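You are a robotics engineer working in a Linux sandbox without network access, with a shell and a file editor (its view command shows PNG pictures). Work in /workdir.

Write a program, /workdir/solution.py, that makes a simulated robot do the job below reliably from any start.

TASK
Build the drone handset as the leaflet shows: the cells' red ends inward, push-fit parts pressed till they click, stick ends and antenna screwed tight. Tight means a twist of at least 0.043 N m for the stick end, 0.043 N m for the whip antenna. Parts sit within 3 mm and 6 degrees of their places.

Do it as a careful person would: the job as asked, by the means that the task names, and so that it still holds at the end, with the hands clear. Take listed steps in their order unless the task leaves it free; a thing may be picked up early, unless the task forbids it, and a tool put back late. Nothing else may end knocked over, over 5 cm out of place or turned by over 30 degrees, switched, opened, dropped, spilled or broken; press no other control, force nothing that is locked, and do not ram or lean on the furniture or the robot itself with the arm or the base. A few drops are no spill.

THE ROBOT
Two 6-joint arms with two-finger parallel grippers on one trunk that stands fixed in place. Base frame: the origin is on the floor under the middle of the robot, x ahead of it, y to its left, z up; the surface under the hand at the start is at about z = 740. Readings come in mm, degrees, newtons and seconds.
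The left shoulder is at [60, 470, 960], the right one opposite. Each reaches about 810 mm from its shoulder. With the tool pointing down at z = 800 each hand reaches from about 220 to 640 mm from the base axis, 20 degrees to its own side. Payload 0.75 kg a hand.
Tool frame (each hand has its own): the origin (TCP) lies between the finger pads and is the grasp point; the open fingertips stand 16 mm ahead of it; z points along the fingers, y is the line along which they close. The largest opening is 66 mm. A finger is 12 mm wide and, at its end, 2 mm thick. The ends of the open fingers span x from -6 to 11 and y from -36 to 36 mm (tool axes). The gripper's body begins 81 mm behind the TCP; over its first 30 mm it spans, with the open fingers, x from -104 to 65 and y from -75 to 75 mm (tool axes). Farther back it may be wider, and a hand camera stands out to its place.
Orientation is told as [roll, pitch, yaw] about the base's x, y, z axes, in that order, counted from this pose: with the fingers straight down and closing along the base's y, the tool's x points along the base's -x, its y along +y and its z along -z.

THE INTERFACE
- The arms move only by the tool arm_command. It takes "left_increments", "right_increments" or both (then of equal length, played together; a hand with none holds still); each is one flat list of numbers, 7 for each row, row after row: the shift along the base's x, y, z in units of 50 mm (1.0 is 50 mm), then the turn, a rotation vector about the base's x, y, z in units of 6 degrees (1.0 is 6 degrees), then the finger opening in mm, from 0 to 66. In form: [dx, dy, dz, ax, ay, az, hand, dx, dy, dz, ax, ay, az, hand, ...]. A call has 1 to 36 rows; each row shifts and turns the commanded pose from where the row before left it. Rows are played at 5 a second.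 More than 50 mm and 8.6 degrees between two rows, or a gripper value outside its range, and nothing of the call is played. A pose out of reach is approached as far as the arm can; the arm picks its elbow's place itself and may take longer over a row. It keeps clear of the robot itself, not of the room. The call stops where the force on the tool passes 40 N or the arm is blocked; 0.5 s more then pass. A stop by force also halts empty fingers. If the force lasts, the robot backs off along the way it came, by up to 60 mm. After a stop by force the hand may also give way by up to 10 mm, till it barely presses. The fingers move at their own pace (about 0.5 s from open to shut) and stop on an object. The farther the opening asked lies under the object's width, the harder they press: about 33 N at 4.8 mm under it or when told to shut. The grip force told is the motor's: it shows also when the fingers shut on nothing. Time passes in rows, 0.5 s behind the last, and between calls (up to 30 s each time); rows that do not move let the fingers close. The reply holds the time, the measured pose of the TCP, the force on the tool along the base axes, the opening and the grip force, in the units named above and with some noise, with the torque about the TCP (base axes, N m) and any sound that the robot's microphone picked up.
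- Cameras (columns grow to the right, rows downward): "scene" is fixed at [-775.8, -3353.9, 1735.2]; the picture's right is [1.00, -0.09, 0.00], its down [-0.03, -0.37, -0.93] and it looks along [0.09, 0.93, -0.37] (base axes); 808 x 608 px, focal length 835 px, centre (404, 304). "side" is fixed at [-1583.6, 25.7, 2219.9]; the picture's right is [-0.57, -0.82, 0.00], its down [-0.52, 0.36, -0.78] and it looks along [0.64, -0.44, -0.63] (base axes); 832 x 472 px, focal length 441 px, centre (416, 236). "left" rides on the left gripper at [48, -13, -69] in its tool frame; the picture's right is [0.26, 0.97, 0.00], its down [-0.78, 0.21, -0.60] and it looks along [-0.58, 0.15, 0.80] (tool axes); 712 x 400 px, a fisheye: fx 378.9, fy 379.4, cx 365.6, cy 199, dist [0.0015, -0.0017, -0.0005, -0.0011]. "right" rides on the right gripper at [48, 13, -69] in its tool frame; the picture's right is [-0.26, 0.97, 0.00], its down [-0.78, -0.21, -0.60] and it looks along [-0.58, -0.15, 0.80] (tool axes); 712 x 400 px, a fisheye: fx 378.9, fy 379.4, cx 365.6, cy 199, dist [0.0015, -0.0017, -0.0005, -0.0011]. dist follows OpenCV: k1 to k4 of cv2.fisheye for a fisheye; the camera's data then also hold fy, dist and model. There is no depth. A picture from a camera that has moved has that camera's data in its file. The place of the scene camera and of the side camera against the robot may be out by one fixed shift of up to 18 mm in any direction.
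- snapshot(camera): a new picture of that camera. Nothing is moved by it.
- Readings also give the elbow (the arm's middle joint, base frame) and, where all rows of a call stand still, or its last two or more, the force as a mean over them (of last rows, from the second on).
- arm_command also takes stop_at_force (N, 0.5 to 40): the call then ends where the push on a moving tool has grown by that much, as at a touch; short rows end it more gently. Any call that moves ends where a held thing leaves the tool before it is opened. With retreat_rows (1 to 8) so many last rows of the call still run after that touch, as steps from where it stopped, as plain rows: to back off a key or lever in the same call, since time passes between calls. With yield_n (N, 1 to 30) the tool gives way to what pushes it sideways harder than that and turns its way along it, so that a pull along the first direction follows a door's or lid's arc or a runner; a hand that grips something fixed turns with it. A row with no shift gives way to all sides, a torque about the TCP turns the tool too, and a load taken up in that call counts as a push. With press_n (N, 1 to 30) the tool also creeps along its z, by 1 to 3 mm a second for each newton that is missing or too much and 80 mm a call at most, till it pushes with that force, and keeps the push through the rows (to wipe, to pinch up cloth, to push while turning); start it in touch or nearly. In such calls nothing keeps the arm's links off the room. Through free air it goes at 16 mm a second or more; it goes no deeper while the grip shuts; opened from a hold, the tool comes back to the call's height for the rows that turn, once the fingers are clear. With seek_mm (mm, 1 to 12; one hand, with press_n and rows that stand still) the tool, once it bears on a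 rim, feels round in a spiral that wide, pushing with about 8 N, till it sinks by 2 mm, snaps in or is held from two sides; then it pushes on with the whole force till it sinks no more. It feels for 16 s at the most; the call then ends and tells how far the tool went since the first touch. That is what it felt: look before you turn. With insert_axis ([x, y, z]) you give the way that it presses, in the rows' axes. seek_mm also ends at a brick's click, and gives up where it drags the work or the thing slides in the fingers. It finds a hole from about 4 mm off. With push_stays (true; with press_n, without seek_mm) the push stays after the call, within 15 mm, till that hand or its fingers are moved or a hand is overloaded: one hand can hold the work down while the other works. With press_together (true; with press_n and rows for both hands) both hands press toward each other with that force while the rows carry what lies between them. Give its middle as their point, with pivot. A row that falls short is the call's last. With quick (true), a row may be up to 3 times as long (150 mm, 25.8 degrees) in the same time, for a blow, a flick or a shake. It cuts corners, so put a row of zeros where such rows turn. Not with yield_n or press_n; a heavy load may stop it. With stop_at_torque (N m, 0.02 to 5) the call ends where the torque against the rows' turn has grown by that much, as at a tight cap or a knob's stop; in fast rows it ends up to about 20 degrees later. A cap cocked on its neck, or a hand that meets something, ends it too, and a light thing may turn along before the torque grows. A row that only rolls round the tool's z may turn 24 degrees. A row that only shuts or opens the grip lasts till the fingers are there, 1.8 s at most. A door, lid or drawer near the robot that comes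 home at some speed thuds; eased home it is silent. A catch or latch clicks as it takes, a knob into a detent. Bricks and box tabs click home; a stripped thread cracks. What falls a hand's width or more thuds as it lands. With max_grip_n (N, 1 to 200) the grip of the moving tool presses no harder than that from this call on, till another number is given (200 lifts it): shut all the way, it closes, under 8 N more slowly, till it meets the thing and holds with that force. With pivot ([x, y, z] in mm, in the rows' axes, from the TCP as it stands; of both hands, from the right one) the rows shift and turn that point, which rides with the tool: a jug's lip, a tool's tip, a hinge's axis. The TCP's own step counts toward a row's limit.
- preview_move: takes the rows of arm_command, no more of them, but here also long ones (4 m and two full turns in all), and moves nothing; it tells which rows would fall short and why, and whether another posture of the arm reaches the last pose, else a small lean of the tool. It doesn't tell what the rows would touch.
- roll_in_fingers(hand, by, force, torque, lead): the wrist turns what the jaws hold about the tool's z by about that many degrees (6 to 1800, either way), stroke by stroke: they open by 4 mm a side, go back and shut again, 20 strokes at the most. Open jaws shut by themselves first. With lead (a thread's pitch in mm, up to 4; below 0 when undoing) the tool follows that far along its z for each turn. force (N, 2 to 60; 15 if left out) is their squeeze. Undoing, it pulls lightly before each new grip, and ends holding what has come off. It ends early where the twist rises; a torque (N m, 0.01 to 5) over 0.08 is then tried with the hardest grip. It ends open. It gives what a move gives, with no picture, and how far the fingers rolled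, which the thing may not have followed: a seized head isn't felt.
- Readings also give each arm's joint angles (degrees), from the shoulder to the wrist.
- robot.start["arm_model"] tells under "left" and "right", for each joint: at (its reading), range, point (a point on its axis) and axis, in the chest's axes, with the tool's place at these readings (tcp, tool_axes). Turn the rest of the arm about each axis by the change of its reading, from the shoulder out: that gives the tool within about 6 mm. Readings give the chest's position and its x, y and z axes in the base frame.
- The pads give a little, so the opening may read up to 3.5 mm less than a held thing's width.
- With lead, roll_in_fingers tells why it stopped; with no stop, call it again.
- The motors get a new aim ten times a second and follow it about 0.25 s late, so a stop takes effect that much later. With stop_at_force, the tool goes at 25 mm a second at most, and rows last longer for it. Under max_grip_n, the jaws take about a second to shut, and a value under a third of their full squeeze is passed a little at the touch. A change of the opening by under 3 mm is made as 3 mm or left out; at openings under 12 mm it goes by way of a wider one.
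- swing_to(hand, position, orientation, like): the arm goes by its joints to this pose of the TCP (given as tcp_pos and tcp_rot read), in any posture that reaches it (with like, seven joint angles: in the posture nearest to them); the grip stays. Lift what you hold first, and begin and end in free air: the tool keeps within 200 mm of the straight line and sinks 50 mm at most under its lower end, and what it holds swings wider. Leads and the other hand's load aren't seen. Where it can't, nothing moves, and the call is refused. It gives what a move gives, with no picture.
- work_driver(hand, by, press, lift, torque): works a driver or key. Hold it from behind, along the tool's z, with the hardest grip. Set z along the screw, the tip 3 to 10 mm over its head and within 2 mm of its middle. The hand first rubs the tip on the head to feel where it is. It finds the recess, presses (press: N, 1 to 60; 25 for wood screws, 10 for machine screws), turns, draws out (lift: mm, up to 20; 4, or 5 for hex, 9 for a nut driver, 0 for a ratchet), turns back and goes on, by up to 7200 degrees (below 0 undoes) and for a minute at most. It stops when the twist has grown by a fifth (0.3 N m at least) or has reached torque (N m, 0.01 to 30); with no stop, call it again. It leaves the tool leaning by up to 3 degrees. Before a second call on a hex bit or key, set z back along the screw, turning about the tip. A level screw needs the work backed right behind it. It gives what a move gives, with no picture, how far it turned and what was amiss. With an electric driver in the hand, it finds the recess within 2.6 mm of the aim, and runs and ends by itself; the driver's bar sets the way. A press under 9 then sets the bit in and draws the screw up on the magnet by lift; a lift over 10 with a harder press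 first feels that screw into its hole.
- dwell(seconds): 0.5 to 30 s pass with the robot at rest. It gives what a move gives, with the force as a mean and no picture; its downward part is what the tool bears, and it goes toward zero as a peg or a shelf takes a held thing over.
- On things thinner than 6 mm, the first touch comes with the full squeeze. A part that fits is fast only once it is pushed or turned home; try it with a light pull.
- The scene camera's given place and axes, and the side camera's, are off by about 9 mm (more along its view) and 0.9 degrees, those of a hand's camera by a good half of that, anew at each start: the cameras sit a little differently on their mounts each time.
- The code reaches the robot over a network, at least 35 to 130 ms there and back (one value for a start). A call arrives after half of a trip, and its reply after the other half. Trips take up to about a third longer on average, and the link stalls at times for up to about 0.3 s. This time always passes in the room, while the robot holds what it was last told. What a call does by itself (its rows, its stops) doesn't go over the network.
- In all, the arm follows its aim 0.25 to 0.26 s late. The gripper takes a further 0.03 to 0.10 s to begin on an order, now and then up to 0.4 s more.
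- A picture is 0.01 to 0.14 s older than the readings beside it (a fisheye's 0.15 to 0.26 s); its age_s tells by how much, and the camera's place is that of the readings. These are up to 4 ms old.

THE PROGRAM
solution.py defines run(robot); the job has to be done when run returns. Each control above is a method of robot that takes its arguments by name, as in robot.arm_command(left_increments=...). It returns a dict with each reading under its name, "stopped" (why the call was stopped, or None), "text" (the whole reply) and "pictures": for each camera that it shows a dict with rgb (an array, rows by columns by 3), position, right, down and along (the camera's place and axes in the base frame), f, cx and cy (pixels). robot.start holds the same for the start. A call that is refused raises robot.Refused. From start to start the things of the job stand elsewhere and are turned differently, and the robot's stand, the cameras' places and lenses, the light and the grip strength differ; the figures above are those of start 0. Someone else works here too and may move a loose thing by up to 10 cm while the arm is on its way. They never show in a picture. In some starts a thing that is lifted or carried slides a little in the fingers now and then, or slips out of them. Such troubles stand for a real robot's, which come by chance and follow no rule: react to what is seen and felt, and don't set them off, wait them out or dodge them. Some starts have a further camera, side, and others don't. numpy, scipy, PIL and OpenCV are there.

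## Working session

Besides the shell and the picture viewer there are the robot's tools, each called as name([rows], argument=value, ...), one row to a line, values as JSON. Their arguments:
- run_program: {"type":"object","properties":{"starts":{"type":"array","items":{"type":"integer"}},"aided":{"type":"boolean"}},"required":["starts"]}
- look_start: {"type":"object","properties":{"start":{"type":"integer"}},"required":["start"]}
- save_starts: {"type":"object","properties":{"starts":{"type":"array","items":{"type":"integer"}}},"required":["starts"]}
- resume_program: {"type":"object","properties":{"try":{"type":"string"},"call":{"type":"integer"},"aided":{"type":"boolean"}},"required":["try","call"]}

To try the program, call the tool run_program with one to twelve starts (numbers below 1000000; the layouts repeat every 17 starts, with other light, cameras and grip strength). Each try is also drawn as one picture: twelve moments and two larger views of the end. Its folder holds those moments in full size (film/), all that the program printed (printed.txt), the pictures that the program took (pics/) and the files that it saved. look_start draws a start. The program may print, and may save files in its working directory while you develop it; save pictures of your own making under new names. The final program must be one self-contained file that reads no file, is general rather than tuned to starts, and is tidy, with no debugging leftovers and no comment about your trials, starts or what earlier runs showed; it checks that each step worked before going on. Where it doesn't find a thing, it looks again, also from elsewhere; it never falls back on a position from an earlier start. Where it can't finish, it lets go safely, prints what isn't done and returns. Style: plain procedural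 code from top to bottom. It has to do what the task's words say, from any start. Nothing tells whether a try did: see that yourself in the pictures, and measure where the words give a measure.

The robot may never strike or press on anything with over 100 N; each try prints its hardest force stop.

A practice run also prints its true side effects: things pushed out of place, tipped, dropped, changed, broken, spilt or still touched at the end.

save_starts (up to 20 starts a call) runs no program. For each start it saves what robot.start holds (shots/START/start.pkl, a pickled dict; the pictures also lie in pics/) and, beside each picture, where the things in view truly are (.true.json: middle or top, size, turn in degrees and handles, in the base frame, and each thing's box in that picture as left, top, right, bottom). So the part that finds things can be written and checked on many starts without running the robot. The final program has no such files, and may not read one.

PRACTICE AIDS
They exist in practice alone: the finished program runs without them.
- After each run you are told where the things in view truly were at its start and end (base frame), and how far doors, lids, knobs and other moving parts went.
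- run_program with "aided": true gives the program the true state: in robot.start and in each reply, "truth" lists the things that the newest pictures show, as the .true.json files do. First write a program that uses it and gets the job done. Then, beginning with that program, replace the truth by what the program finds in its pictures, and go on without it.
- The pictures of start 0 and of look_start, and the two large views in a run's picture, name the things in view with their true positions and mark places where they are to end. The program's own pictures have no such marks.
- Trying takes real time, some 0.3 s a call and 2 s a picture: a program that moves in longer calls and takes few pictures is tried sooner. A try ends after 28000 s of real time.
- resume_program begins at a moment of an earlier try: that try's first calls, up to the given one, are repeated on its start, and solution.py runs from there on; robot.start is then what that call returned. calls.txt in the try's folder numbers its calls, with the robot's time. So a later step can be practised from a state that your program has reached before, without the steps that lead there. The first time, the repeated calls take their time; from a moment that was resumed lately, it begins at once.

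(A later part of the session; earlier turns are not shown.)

```bash
cd /workdir && sed -n 620,1250p solution.py
```

```text
                    for k in (0, 1))
        response = np.einsum("nkc,nc->nk", slope, edges.steps[some])
        response = np.where(response > 0, 1, -0.3) * response ** 2
        response = np.where(edges.either_way[some, None], 0.6 * (slope ** 2).sum(2), response)
        match = np.average(response, axis=0, weights=edges.weights[some]).astype(np.float32)
        peaks = np.nonzero(match >= cv2.dilate(match.reshape(len(ticks), -1), np.ones((3, 3))).ravel())[0]
        found += [(match[k], shifted(pose, shifts[k])) for k in peaks[np.argsort(-match[peaks])[:2]]]
    return sorted(found, key=lambda entry: -entry[0])


def search(view, model, poses, span, prior, blur=2.0, tries=3, reaches=(7, 4, 2.5), axes=None, **scene):
    """The best fit among the most promising places that a scan finds."""
    starts = [pose for _, pose in scan(view, model, poses, span, blur, axes, **scene)[:tries]] + poses[:1]
    return max((fit(view, model, pose, prior, reaches, **scene) for pose in starts), key=lambda found: found.score)


def fuse(pose, prior, sightings, doubt):
    """Joins sightings (pose, information) into one pose; `doubt` is the information of each camera's own pose."""
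    total, pull = prior.copy(), np.zeros(6)
    for seen, information in sightings:
        information = information @ inv(information + doubt) @ doubt
        total += information
        pull += information @ untwist(inv(pose) @ seen)
    return pose @ twist(np.linalg.solve(total, pull))


# ---------------------------------------------------------------- moving

OPEN = 66.0


def send(hand, rows, **options):
    increments = [float(value) for row in rows for value in row]
    reply, arm = note(world.robot.arm_command(**{hand + "_increments": increments}, **options)), arms[hand]
    if arm.holding and arm.gap < 0.8:
        release(hand)
        anchor(hand)
        raise Trouble("a part slipped out of the fingers")
    return reply


def anchor(hand, joints=None):
    """Sets the joint command outright, so that the arm rests without pushing where it is, or at these joint angles."""
    arm = arms[hand]
    joints = arm.joints if joints is None else joints
    arm.aim = joints - sag(joints)
    pose = forward(hand, arm.aim)
    orientation = Rotation.from_matrix(pose[:3, :3] @ TOOL_DOWN).as_euler("xyz", degrees=True)
    try:
        note(world.robot.swing_to(hand=hand, position=pose[:3, 3].tolist(), orientation=orientation.tolist(), like=arm.angles))
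    except world.robot.Refused as refusal:
        print("The arm's command could not be set:", refusal)


def leverage(hand, point):
    """How far a point of the tool shifts, and how far the tool turns, for one degree of each joint."""
    poses = forward(hand, arms[hand].joints + np.vstack([np.zeros(6), 0.01 * np.eye(6)]))
    return (np.array([apply(pose, point) - apply(poses[0], point) for pose in poses[1:]]).T / 0.01,
            np.array([untwist(pose @ inv(poses[0]))[:3] for pose in poses[1:]]).T / 0.01)


def drive(hand, aims, speed=35.0, pause=2, **options):
    """Takes the joint command through these aims; tells whether it got there."""
    arm = arms[hand]
    rows = []
    for aim in aims:
        for count in itertools.count(int(np.abs(aim - arm.aim).max() / 9) + 1):
            poses = forward(hand, np.linspace(arm.aim, aim, count + 1))
            steps = np.array([np.r_[(b - a)[:3, 3], untwist(b @ inv(a))[:3]] for a, b in zip(poses, poses[1:])])
            if norm(steps[:, :3], axis=1).max() < speed and norm(steps[:, 3:], axis=1).max() < 8.4:
                break
        rows += [[*step[:3] / 50, *step[3:] / 6, arm.opening] for step in steps]
        arm.aim = aim
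    rows += [[0] * 6 + [arm.opening]] * pause
    for first in range(0, len(rows), 36):
        if send(hand, rows[first:first + 36], **options)["stopped"]:
            anchor(hand)
            return False
    return True


def move(hand, *poses, gap=None, **options):
    """Moves the tool through these poses, from each to the next by turning the joints evenly."""
    arm = arms[hand]
    if gap is not None:
        arm.opening = float(np.clip(gap, 0, OPEN))
    stations = [arm.joints] + [joints_for(hand, pose) for pose in poses]
    leads = [FRICTION * np.clip((end - start) / 0.3, -1, 1) for start, end in zip(stations, stations[1:])]
    aims = [joints - sag(joints) + lead for joints, lead in zip(stations, leads[:1] + leads) if poses]
    return drive(hand, aims if options.get("speed", 35) <= 15 else aims[1:], **options)


def nudge(hand, shift, point=15 * Z):
    """Shifts a point of the tool a little, by the plain shift that friction lets come closest to it.

    Waist, shoulder and elbow each stick or slide, while the wrist follows its command.
    """
    arm = arms[hand]
    slopes, turns = leverage(hand, point)
    follow = -np.linalg.solve(turns[:, 3:], turns[:, :3])
    band, weights = STICTION[:3], np.array([1, 1, 0.6])
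    lead = np.clip((arm.aim + sag(arm.joints) - arm.joints)[:3], -band, band)
    choices = []
    for sense in map(np.array, itertools.product((0, -1, 1), repeat=3)):
        low = np.where(sense < 0, -9, np.where(sense > 0, band, -band) - lead)
        high = np.where(sense > 0, 9, np.where(sense < 0, -band, band) - lead)
        moving = slopes[:, :3] * np.abs(sense)
        matrix = np.vstack([(moving + slopes[:, 3:] @ follow) * weights[:, None], 0.3 * np.eye(3), np.diag(0.25 * (sense == 0))])
        wanted = np.r_[(shift - moving @ (lead - sense * band)) * weights, np.zeros(3), -0.25 * lead * (sense == 0)]
        best = lsq_linear(matrix, wanted, (low, high), method="bvls")
        choices.append((best.cost, best.x))
    step = min(choices, key=lambda choice: choice[0])[1]
    return drive(hand, [arm.aim + np.r_[step, follow @ step]], pause=1)


def hop(hand, shift, yaw, point, rise):
    """Lifts the tool by `rise` and lowers it again, with a point of it shifted; only shoulder and wrist take part."""
    arm, (slopes, turns) = arms[hand], leverage(hand, point)
    step, used = np.zeros(6), [1, 3, 4, 5]
    step[used] = np.linalg.solve(np.vstack([slopes, turns[2]])[:, used], np.r_[shift, yaw])
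    up = np.eye(6)[1] / slopes[2, 1]
    lift = up * (rise - 2 * STICTION[1] * slopes[2, 1])
    slack = FRICTION[1] - (arm.aim + sag(arm.joints) - arm.joints)[1]
    aim = arm.aim + step + np.eye(6)[1] * slack * (slack > 0.3)
    way = [aim - step + lift, aim + lift - up * min(0, shift[2]), aim + 3 * up] if rise else []
    return drive(hand, way + [aim], pause=1)


def roll(hand, to):
    """Rolls the wrist alone to this angle."""
    arm = arms[hand]
    count = int(abs(to - arm.aim[5]) / 22) + 1
    step = forward(hand, arm.aim)[:3, 2] * (to - arm.aim[5]) / count
    arm.aim = np.r_[arm.aim[:5], to]
    if send(hand, [[0, 0, 0, *step / 6, arm.opening]] * count)["stopped"]:
        anchor(hand)


def settle(hand, pose, within, point=15 * Z, tries=4):
    """Nudges the tool till a point of it is where this pose has it, within so much sideways and in height."""
    for _ in range(tries):
        miss = apply(pose, point) - apply(tool_pose(hand), point)
        if norm(miss[:2]) < within[0] and abs(miss[2]) < within[1]:
            return
        if not nudge(hand, miss, point):
            raise Trouble("the arm was stopped")


def hand_points(hand):
    """Points on the gripper and on what it holds, in the tool frame."""
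    part = arms[hand].holding
    held = apply(part.in_hand, some_points(part.kind)) if part else np.zeros((0, 3))
    return np.vstack([finger_points(max(arms[hand].gap, arms[hand].opening))[::3], BODY_POINTS, held])


def lifted(hand, pose, rise):
    """A pose that much above this one; drawn in, or else swung up from the shoulder, if it would be out of reach."""
    inward = unit((shoulder(hand) - pose[:3, 3]) * [1, 1, 0])
    choices = [shifted(pose, max(0, rise) * Z + back * inward) for back in range(0, 30, 5)]
    swing = np.degrees(max(0, rise) / norm((shoulder(hand) - pose[:3, 3])[:2]))
    swung = true_pose(hand, joints_for(hand, pose) - [0, swing, 0, 0, 0, 0])
    return next((choice for choice in choices if reachable(hand, choice)), swung)


def route(hand, goal):
    """Two poses, over the tool and over the goal, between which the hand clears everything on the table."""
    points, ends = hand_points(hand), np.array([tool_pose(hand), goal])
    heights = widened(height_map(), 12) if world.clutter is not None else np.full(MAP_SIZE, TALLEST + 10)
    lowest = (points @ ends[:, 2, :3].T + ends[:, 2, 3]).min(0) - world.table
    level = 25
    for _ in range(6):
        above = [lifted(hand, pose, level - low) for pose, low in zip(ends, lowest)]
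        way = true_pose(hand, np.linspace(*joints_for(hand, np.array(above)), 50))
        lacking = 18 - headroom(heights, way, points).min()
        if lacking < 1:
            break
        level = max(level, lowest.min()) + lacking
    return above


def parking(hand):
    return frame((290, 450 * SIDE[hand], world.table + 230), TOOL_DOWN)


def travel(hand, pose, gap=None, speed=40.0):
    """Goes to a pose over everything on the table, after the other arm has got out of the way."""
    for other in HANDS:
        if other != hand and norm(tool_pose(other)[:3, 3] - parking(other)[:3, 3]) > 60:
            move(other, *route(other, parking(other)), parking(other), speed=48, pause=0)
    start, world.goal = tool_pose(hand), (hand, pose)
    up, across = route(hand, pose)
    way = [step for step, end in ((up, start), (across, pose)) if norm(step[:3, 3] - end[:3, 3]) > 3]
    if not move(hand, *way, pose, gap=gap, speed=speed) or norm((tool_pose(hand) - pose)[:3, 3]) > 20:
        raise Trouble("the arm was stopped on its way")


def looking(hand, target, distance, azimuth, elevation, roll=0):
    """The tool pose whose camera looks at a point from that far, in that direction, that steeply downward."""
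    camera = frame(target, azimuth * Z) @ frame(rotation=(90 + elevation) * Y) @ frame(-distance * Z, (90 + roll) * Z)
    return camera @ inv(arms[hand].mount)


# ---------------------------------------------------------------- calibration

NOMINAL_TABLE = 740.0


def begin(robot):
    """Sets up the records of the two arms and the world from the first readings."""
    picture = robot.start["pictures"]["left"]
    world.robot, world.table, world.clutter, world.parts, world.reserved = robot, NOMINAL_TABLE, None, [], []
    world.rounds, world.clicks, world.goal = 0, 0, (None, None)
    world.failures, world.misses, world.doubts = [], [], []
    world.lens = Record(focal=np.array([picture["f"], picture["fy"]]), centre=np.array([picture["cx"], picture["cy"]]),
                        bend=np.r_[np.asarray(picture["dist"])[::-1], 1])
    for hand in HANDS:
        arms[hand] = Record(offsets=np.zeros(6), shift=np.zeros(3), table_colour=None, opening=OPEN, holding=None)
    note(robot.start)
    for hand, arm in arms.items():
        picture = robot.start["pictures"][hand]
        axes = np.array([picture[key] for key in ("right", "down", "along")]).T
        arm.mount = twist(untwist(inv(tool_pose(hand)) @ frame(picture["position"], axes)))
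        anchor(hand)


def find_mount(hand):
    """Finds where the camera sits on the gripper, from the outlines of the fingers at two openings."""
    arm = arms[hand]
    nominal, nothing, sightings = inv(arm.mount), np.zeros((HEIGHT, WIDTH), bool), []
    prior = spread(0.5, 6)
    for gap in (OPEN, 24):
        move(hand, gap=gap, pause=4)
        view = take_view(hand)
        model = make_model(finger_solids(view.gap), 1.5, 0)
        starts = [inv(arm.mount)] if sightings else [shifted(nominal, depth * Z) for depth in range(-12, 13, 3)]
        found = search(view, model, starts, 2 if sightings else 12, prior, 3, 5, (10, 6, 4, 2.5), np.eye(3)[:2],
                       hidden=nothing)
        if found.score < 0.5:
            raise Trouble("the fingers were not recognised in the picture")
        sightings.append((found.in_camera, found.information))
        arm.mount = inv(fuse(nominal, prior, sightings, spread(0.05, 0.05)))
    arm.finger_mount = arm.mount
    arm.opening = OPEN


def adjust(sightings):
    """Finds the joint offsets, camera mounts, table height and shell pose that explain the sightings best.

    The tool's position is taken to read nearly true in a middle posture; each arm is shifted as a whole to that end.
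    """
    shell, middle = world.shell, np.array([0, 18, 102, 0, 60, 0.0])
    of_arm = [1.2, 0.4, 0.4, 3, 2, 3, 0.15, 0.15, 0.15, 0.25, 0.25, 0.4, 1.2, 1.2, 1.2]
    scale = np.r_[of_arm, of_arm, 20, 50, 50, 1.5]

    def misses(values):
        for (hand, arm), own in zip(arms.items(), (values * scale)[:30].reshape(2, 15)):
            arm.offsets, arm.mount = own[:6], twist(own[6:12]) @ arm.finger_mount
            arm.shift = own[12:] + (forward(hand, middle) - forward(hand, middle + arm.offsets))[:3, 3]
        yaw, x, y, z = (values * scale)[30:]
        world.table = NOMINAL_TABLE + z
        world.shell = frame((shell[0, 3] + x, shell[1, 3] + y, world.table), turn(yaw * Z) @ shell[:3, :3])
        seen = np.array([untwist(inv(camera_pose(view) @ found.in_camera) @ world.shell) @ weight
                         for view, found, weight in sightings])
        return seen, 1 / np.sqrt(1 + (seen ** 2).sum(1, keepdims=True) / 16)

    values, each = np.zeros(len(scale)), np.eye(len(scale))
    for step in range(6):
        seen, trust = misses(values)
        trust = trust if step > 1 else 1
        slopes = np.array([((misses(values + 0.01 * one)[0] - seen) * trust).ravel() / 0.01 for one in each]).T
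        values -= np.linalg.solve(slopes.T @ slopes + each, slopes.T @ (seen * trust).ravel() + values)
    misses(values)


def sight_shell(view, span, turns):
    """Looks for the bare back shell near where it is expected; gives a sighting for `adjust`, or None."""
    model, camera = MODELS["back shell"], camera_pose(view)
    poses = [inv(camera) @ world.shell @ frame(rotation=degrees * Z) for degrees in turns]
    found = search(view, model, poses, span, spread(4, 15), 3 if span > 10 else 2, 4 if span > 10 else 1, (12, 7, 4))
    found = fit(view, model, found.in_camera, spread(10, 30), (3, 2.5))
    if found.score < 0.42 or found.length < 150:
        return None
    weight = np.linalg.cholesky(inv(inv(found.information) + inv(spread(0.12, 0.4))))
    return Record(hand=view.hand, joints=view.joints), found, weight


def calibrate(hand, sightings):
    """Looks at the back shell in many postures, and adjusts the calibration after each."""
    count = 0
    for nearest, swing, elevation, roll in ((300, 0, 50, 0), (260, -35, 45, 15), (240, 40, 45, -15), (250, 0, 30, 0),
                                            (200, 0, 72, 0), (200, -80, 55, -15), (200, 80, 55, 15), (200, 130, 65, 0),
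                                            (200, -130, 65, 0), (280, 20, 35, 25), (300, -20, 65, -25),
                                            (280, -15, 35, -25)):
        target = world.shell[:3, 3] + 10 * Z
< truncated lines 295-359 >
...view in views:
        red, green, blue = cv2.split(cv2.GaussianBlur(view.image, (0, 0), 2))
        grey = view.free & (blue > 0.9 * red) & (blue < 1.5 * red) & (green < 1.3 * red) & (green > 0.1) & (green < 0.55)
        grey = cv2.morphologyEx(grey.astype(np.uint8), cv2.MORPH_CLOSE, np.ones((15, 15)))
        for contour in cv2.findContours(grey, cv2.RETR_EXTERNAL, cv2.CHAIN_APPROX_SIMPLE)[0]:
            centre, sides, slant = cv2.minAreaRect(on_plane(view, contour[:, 0], 15)[:, :2].astype(np.float32))
            patches.append((norm(np.sort(sides) - [140, 184]), centre, slant, view))
    for _, centre, slant, view in sorted(patches, key=lambda patch: patch[0])[:6]:
        world.shell = frame((*centre, world.table), slant * Z)
        sighting = sight_shell(view, 20, [quarter + fine for quarter in range(0, 360, 90) for fine in (-4, 0, 4)])
        if sighting:
            world.shell = levelled(camera_pose(view) @ sighting[1].in_camera)
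            return sighting
    return None


# ---------------------------------------------------------------- finding the parts

HUES = ("red", "green", "blue", "yellow", "dark", "wood", "table", "white", "grey", "other")


def hues(image):
    """The index in HUES of each pixel."""
    red, green, blue = np.moveaxis(np.maximum(image, 0) + 0.03, -1, 0)
    warm, cool, light = np.log(red / green), np.log(blue / green), np.maximum(np.maximum(red, green), blue)
    rules = [(warm > 0.65) & (cool > -0.8) & (cool < 0.4) & (light > 0.2),
             (warm < -0.35) & (cool < -0.1) & (light > 0.17),
             (warm < -0.3) & (light > 0.23),
             (cool < -1.15) & (light > 0.28),
             light < 0.25,
             (cool < -0.32) & (warm > 0.17),
             (cool < -0.125) & (np.abs(warm - 0.09) < 0.1),
             (light > 0.66) & (np.abs(cool) < 0.2),
             (np.abs(warm) < 0.2) & (np.abs(cool) < 0.25)]
    return np.select(rules, range(len(rules)), len(rules)).astype(np.uint8)


def patches(view, kind, covered):
    """Places on the table where a view shows a patch like this kind's, each with how unlike it is."""
    spec, camera = KINDS[kind], camera_pose(view)
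    mask = ((view.hues == HUES.index(spec.hue)) & view.free & ~covered).astype(np.uint8)
    mask = cv2.morphologyEx(cv2.morphologyEx(mask, cv2.MORPH_OPEN, np.ones((3, 3))), cv2.MORPH_CLOSE, np.ones((7, 7)))
    count, labels, stats, centres = cv2.connectedComponentsWithStats(mask)
    cut = set(labels[cv2.erode(np.pad(view.free[1:-1, 1:-1], 1).astype(np.uint8), np.ones((5, 5))) == 0])
    found = []
    for k in range(1, count):
        place = on_plane(view, centres[k], {"antenna": 50, "display": 21}.get(kind, spec.middle[2] * 0.8))
        distance = norm(place - camera[:3, 3])
        unlike = abs(np.log(stats[k, cv2.CC_STAT_AREA] * (distance / world.lens.focal[0]) ** 2 / spec.area))
        if unlike < 1.2 and distance < 480 and 215 < place[0] < 830 and -500 < place[1] < 700:
            found.append((unlike + distance / 400 + (k in cut), place, view))
    return found


def hue_match(view, kind, in_camera):
    """How well the part's own colour fills its outline in a view, and ends there."""
    solids, hue = SOLIDS[kind], HUES.index(KINDS[kind].hue)
    inside, near, wide = (silhouette(solids, in_camera, grow) for grow in (0, 3, 7))
    rows, columns = np.nonzero(inside & view.free)
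    if len(rows) < 30:
        return 0
    rows, columns = rows[::len(rows) // 400 + 1], columns[::len(rows) // 400 + 1]
    _, which, _ = cast(solids, inv(in_camera)[:3, 3], rays(np.c_[columns, rows]) @ in_camera[:3, :3])
    own = np.r_[hues(np.array([GREY if s.colour == STEEL else s.colour for s in solids])) == hue, False][which]
    filled = (view.hues[rows, columns] == hue)[own].sum() / (own.sum() + 1)
    ring = (view.hues == hue)[wide & ~near & view.free]
    return min(1, filled / 0.7) * (1 - ring.sum() / (len(ring) + 1))


def share_in_view(view, kind, pose):
    """The share of a part that lies in the free part of a view."""
    pixels = project(apply(inv(camera_pose(view)) @ pose, MODELS[kind].points[::5])).round().astype(int)
    inside = ((pixels >= 0) & (pixels < [WIDTH, HEIGHT])).all(1)
    return view.free[tuple(pixels[inside].T[::-1])].sum() / len(pixels)


def yaws(kind, up):
    """The turns on the table that make a part look different."""
    symmetry = KINDS[kind].symmetry if abs(up[2]) > 0.9 else 2 if kind in BORED else 1
    return np.arange(0, 360 / symmetry, 8 if kind == "front shell" else 12) if symmetry else [0]


def settle_pose(part):
    """Takes a part to lie flat on the table unless it is clearly seen not to."""
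    if part.kind == "cell" or (KINDS[part.kind].symmetry == 0 and abs(part.pose[2, 2]) < 0.7):
        axis, top, middle = (X, Z, 9 * Z) if part.kind == "cell" else (Z, X, 0 * Z)
        up = part.pose[2, :3]
        roll = np.degrees(np.arctan2(np.cross(top, up) @ axis, top @ up))
        part.pose = part.pose @ frame(middle, roll * axis) @ frame(-middle)
    up = upper_side(part.pose)
    flat = laid_down(part.kind, part.pose, up)
    rise = apply(part.pose, KINDS[part.kind].middle)[2] - apply(flat, KINDS[part.kind].middle)[2]
    part.flat = angle(part.pose[:3, :3] @ up, Z) < 6 and rise < 5
    if part.flat:
        part.pose = flat


def right_way_round(kind, sightings):
    """The change that turns a plain round part end for end if these views and poses show its dark bore at the other end."""
    if kind not in BORED:
        return np.eye(4)
    length, radius = BORED[kind]
    ring, votes = np.c_[circle(np.arange(0, 360, 30)), np.zeros(12)], 0
    for (view, in_camera), (height, outward) in itertools.product(sightings, ((0, -1), (length, 1))):
        eye = inv(in_camera)[:3, 3] - height * Z
        pixels = project(apply(in_camera, np.array([1.2 * ring, radius * ring]) + height * Z))
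        rows, columns = np.clip(pixels[0].round().astype(int) + 1, 0, [WIDTH + 1, HEIGHT + 1]).T[::-1]
        inner, outer = sample(view.image, pixels).max(2)
        if outward * unit(eye)[2] > 0.4 and np.pad(view.free, 1)[rows, columns].all() and np.median(outer) > 0.12:
            plain = np.clip((np.percentile(inner, 25) / np.median(outer) - 0.75) / 0.2, -1, 1)
            votes += outward * plain * unit(eye)[2] ** 2 / norm(eye)
    return frame(length * Z, 180 * X) if votes < 0 else np.eye(4)


def fit_views(kind, start, views, **scene):
    """Fits a part to several views together; gives its pose and the fit in each view."""
    pose, prior = start, spread(5, (4, 4, 3), start)
    for span in (7, 1):
        fits = [search(view, MODELS[kind], [inv(camera_pose(view)) @ pose], span, prior, 1.5, 2, (4, 2.5), **scene)
                for view in views]
        sightings = [(camera_pose(view) @ found.in_camera, found.information) for view, found in zip(views, fits)]
        pose = fuse(start, spread(10, 8), sightings, spread(0.7, 1.2))
    return pose @ right_way_round(kind, [(view, found.in_camera) for view, found in zip(views, fits)]), fits


def confirm(kind, start, views):
    """The part that several views show near a pose, with a merit between 0 and 1."""
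    pose, fits = fit_views(kind, start, views)
    merits = [found.score * hue_match(view, kind, found.in_camera) for view, found in zip(views, fits)]
    merit = np.mean(sorted(merits)[-3:]) * (1 if len(views) > 1 else 0.9)
    return Record(kind=kind, pose=pose, seat=None, places=[], merit=merit)


def examine(kind, place, view, views, up):
    """Fits a kind of part at a place in one view, and checks it in others; gives the part with its merit."""
    model, camera = MODELS[kind], camera_pose(view)
    part = Record(kind=kind, pose=laid_down(kind, frame(place - KINDS[kind].middle), up))
    if kind == "antenna" and up[2] > 0.9:
        part.pose = shifted(part.pose, 10 * Z)
    span = 40 if kind == "front shell" else 14
    found = search(view, model, [inv(camera) @ turned(part, yaw) for yaw in yaws(kind, up)], span,
                   spread((3, 3, 10), (8, 8, 1.5), part.pose), 3 if span > 20 else 2, 4)
    part.pose, part.merit = camera @ found.in_camera, 0
    if found.score * hue_match(view, kind, found.in_camera) < 0.22:
        return part
    shares = [share_in_view(other, kind, part.pose) for other in views]
    distances = [norm(camera_pose(other)[:3, 3] - middle_of(part)) for other in views]
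    best = sorted(range(len(views)), key=lambda k: distances[k] / (shares[k] ** 2 + 0.01))[:4]
    chosen = [views[k] for k in best if shares[k] > 0.5 and distances[k] < 520] or [view]
    part = confirm(kind, part.pose, chosen)
    if up is X and part.merit < 0.62:
        leaning = [shifted(part.pose @ frame(KINDS[kind].middle, lean * Y) @ frame(-KINDS[kind].middle), 2 * Z)
                   for lean in (-20, 20)]
        part = max([part] + [confirm(kind, pose, chosen) for pose in leaning], key=lambda part: part.merit)
    return part


def on_table():
    """The parts that no hand holds; those that are fitted lie where the back shell takes them."""
    for part in world.parts:
        if part.seat is not None:
            part.pose = world.shell @ part.seat
    return [part for part in world.parts if all(part is not arm.holding for arm in arms.values())]


def known_solids(*without):
    """The solids of everything that is known to be on the table, but for these parts, each with its pose."""
    parts = [part for part in on_table() if not any(part is other for other in without)]
    return [(SOLIDS["back shell"], world.shell)] + [(SOLIDS[part.kind], part.pose) for part in parts]


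def scenery(place, reach, *without):
    """The known solids round a place, but for those of these parts, in the base frame."""
    return [solid for solids, pose in known_solids(*without) for solid in moved(solids, pose)
            if norm(solid.middle - place) < reach + solid.radius]


def missing(kind):
    return sum(seat.kind == kind for seat in SEATS) - sum(part.kind == kind for part in world.parts)


def overlaps(part):
    """Whether the middle of a part lies in something that is already known."""
    for solids, pose in known_solids():
        point = apply(inv(pose), middle_of(part))
        if any((solid.normals @ point < solid.levels + 2).all() for solid in solids):
            return True
    return False


def find_parts(views):
    """Adds the parts that these views show and that are not known yet to world.parts, the surest first."""
    covered = [np.any([silhouette(solids, inv(camera_pose(view)) @ pose, 3) for solids, pose in known_solids()], axis=0)
               for view in views]
    tried, candidates = [], []

    def accept(least):
        for part in sorted(candidates, key=lambda part: -part.merit):
            if part.merit > least and missing(part.kind) and not overlaps(part):
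                settle_pose(part)
                world.parts.append(part)
                for view, mask in zip(views, covered):
                    mask |= silhouette(SOLIDS[part.kind], inv(camera_pose(view)) @ part.pose, 3)

    for sweep, least in enumerate((0.5, 0.42, 0.34)):
        for kind in filter(missing, KINDS):
            seeds = sorted((seed for view, mask in zip(views, covered) for seed in patches(view, kind, mask)),
                           key=lambda seed: seed[0])
            for up in KINDS[kind].ups[:sweep + 1]:
                budget, near = 3 + 2 * missing(kind), 50 if kind == "front shell" else 10
                for _, place, view in seeds:
                    if budget and missing(kind) and not any(k == kind and u is up and norm(p - place) < near
                                                            for k, u, p in tried):
                        budget -= 1
                        tried.append((kind, up, place))
                        candidates.append(examine(kind, place, view, views, up))
                        accept(0.64)
        accept(least)


# ---------------------------------------------------------------- what is in the way

MAP_ORIGIN, MAP_SIZE = np.array([150, -560]), (760, 1320)
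RACK_HEIGHT, TALLEST = 11, 85


def seen_at(view, mask, cells, level):
    """What a mask over a view holds for the points this high above these places on the table; 0 outside the picture."""
    pixels = project(apply(inv(camera_pose(view)), np.c_[cells, np.full(len(cells), world.table + level)]))
    pixels = np.clip(pixels.round().astype(int) + 1, 0, [WIDTH + 1, HEIGHT + 1])
    return np.pad(mask, 1)[pixels[:, 1], pixels[:, 0]]


def map_racks(views, cells):
    """Heights of the wooden racks: the rectangles that most views, earlier ones included, show as wood from foot to top."""
    world.wood = np.clip(world.wood, -3, 3)
    for view in views:
        vote = view.free * (3 * (view.hues == HUES.index("wood")) - 2 * (view.hues == HUES.index("table"))) / 3
        near = norm(cells - camera_pose(view)[:2, 3], axis=-1) < 380
        world.wood[:, near] += [seen_at(view, vote, cells[near], level) for level in (1, RACK_HEIGHT - 1)]
    wood = cv2.morphologyEx((world.wood.min(0) > 0.5).astype(np.uint8), cv2.MORPH_OPEN, np.ones((7, 7)))
    heights = np.zeros(wood.shape, np.float32)
    for contour in cv2.findContours(wood, cv2.RETR_EXTERNAL, cv2.CHAIN_APPROX_SIMPLE)[0]:
        corners = cv2.boxPoints(cv2.minAreaRect(contour))
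        area = cv2.contourArea(contour)
        if area > 400 and cells[tuple(contour[0, 0, ::-1])][0] > 275:
            cv2.fillPoly(heights, [corners.round().astype(np.int32) if area > 0.65 * cv2.contourArea(corners) else contour],
                         RACK_HEIGHT)
    return heights


def map_clutter(views):
    """Heights of everything but the parts, per square millimetre: what no view shows to be free counts as filled."""
    cells = np.moveaxis(np.mgrid[:MAP_SIZE[0]:2, :MAP_SIZE[1]:2], 0, -1) + MAP_ORIGIN + 0.5
    if world.clutter is None:
        world.clutter, world.wood = np.full(MAP_SIZE, TALLEST, np.float32), np.zeros((2, *cells.shape[:2]))
    heights = world.clutter[::2, ::2].copy()
    for view in views:
        to_camera = inv(camera_pose(view))
        bare = view.hues == HUES.index("table")
        bare |= np.any([silhouette(solids, to_camera @ pose, 4) for solids, pose in known_solids()], axis=0)
        low = bare | (view.hues == HUES.index("wood"))
        bare, low = (cv2.erode(cv2.medianBlur((mask & view.free).astype(np.uint8), 5), np.ones((5, 5))) for mask in (bare, low))
        near = norm(cells - camera_pose(view)[:2, 3], axis=-1) < 380
        for level in (0, 5, RACK_HEIGHT, 18, 26, 36, 48, 62):
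            open_ = near & (heights > level)
            heights[open_] = np.where(seen_at(view, bare if level < RACK_HEIGHT else low, cells[open_], level), level, heights[open_])
    heights[cells[..., 0] < np.where(cells[..., 1] > -370, 278, 262)] = 0
    heights = np.maximum(cv2.medianBlur(heights, 3), map_racks(views, cells))
    world.clutter = np.kron(heights, np.ones((2, 2), np.float32))


def stamp(heights, solids, pose):
```

```bash
cd /workdir && for f in src/*.py; do echo "$f: $(tail -c 60 $f | od -c | tail -3 | head -2 | tr -s ' ' | tr '\n' ' ')"; done; sed -n 2160,2168p solution.py
```

```text
src/10_geometry.py: 0000040 t e x t " ] \n r e t u r 0000060 n r e a d i n g \n \n \n 
src/20_models.py: 0000040 s o l i d s i n S O L I D S 0000060 . i t e m s ( ) } \n \n \n 
src/25_parts.py: 0000040 i d d l e _ o f ( p a r t ) )  0000060 @ p a r t . p o s e \n 
src/30_vision.py: 0000040 i n a l g . s o l v e ( t o t a 0000060 l , p u l l ) ) \n \n \n 
src/40_motion.py: 0000040 a @ i n v ( a r m s [ h a n 0000060 d ] . m o u n t ) \n \n \n 
src/50_calibration.py: 0000040 b r a t e t h e % s a r m 0000060 " % h a n d ) \n \n \n 
src/60_survey.py: 0000040 s i g h t i n g \n r e 0000060 t u r n N o n e \n \n \n 
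src/65_detect.py: 0000040 0 . 6 4 ) \n a c 0000060 c e p t ( l e a s t ) \n 
src/70_map.py: 0000040 r a n g e ( - 3 0 , 3 1 , 1 0000060 2 ) ] , f l o a t ) \n 
src/72_strays.py: 0000040 i c e s , b e s t ) \n  0000060 r e t u r n b e s t \n 
src/75_plan.py: 0000040 a n s ) [ 1 ] ] i f p l a n 0000060 s e l s e N o n e \n 
src/80_handle.py: 0000040 s p e e d = 1 2 ) \n r e 0000060 c o v e r ( p a r t ) \n 
src/82_fit.py: 0000040 e l l = l e v e l l e d ( w 0000060 o r l d . s h e l l ) \n 
src/85_shell.py: 0000040 s h i f t ) \n l o c a t 0000060 e _ h a n d s e t ( ) \n 
src/90_main.py: 0000040 u b t i n w o r l d . d o u 0000060 b t s ) + " . " ) \n 
             for x, y, yaws in ((-90.45, 0, (90, -90)), (90.45, 0, (90, -90)), (0, -68.65, (0, 180)))
             for yaw in yaws for tilt in (0, -15, -30)]
    for part in world.parts:
        if part.kind == "front shell" and part.seat is not None:
            grips, gap = [part.seat @ grip for grip, _ in fitting_grips(part.kind)], 38
    costs = [reach_cost("left", np.array([standoff(world.shell @ grip), world.shell @ grip, shifted(world.shell @ grip, shift)])).sum()
             + 0.5 * angle(grip[:3, 2], -Z) - 10 * unit(shift) @ unit(world.shell[:3, :3] @ grip[:3, 3])
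             + 100 * (headroom(maps[2], (world.shell @ grip)[None], finger_points(gap))[0] < 0) for grip in grips]
    grip = grips[np.argmin(costs)]
```

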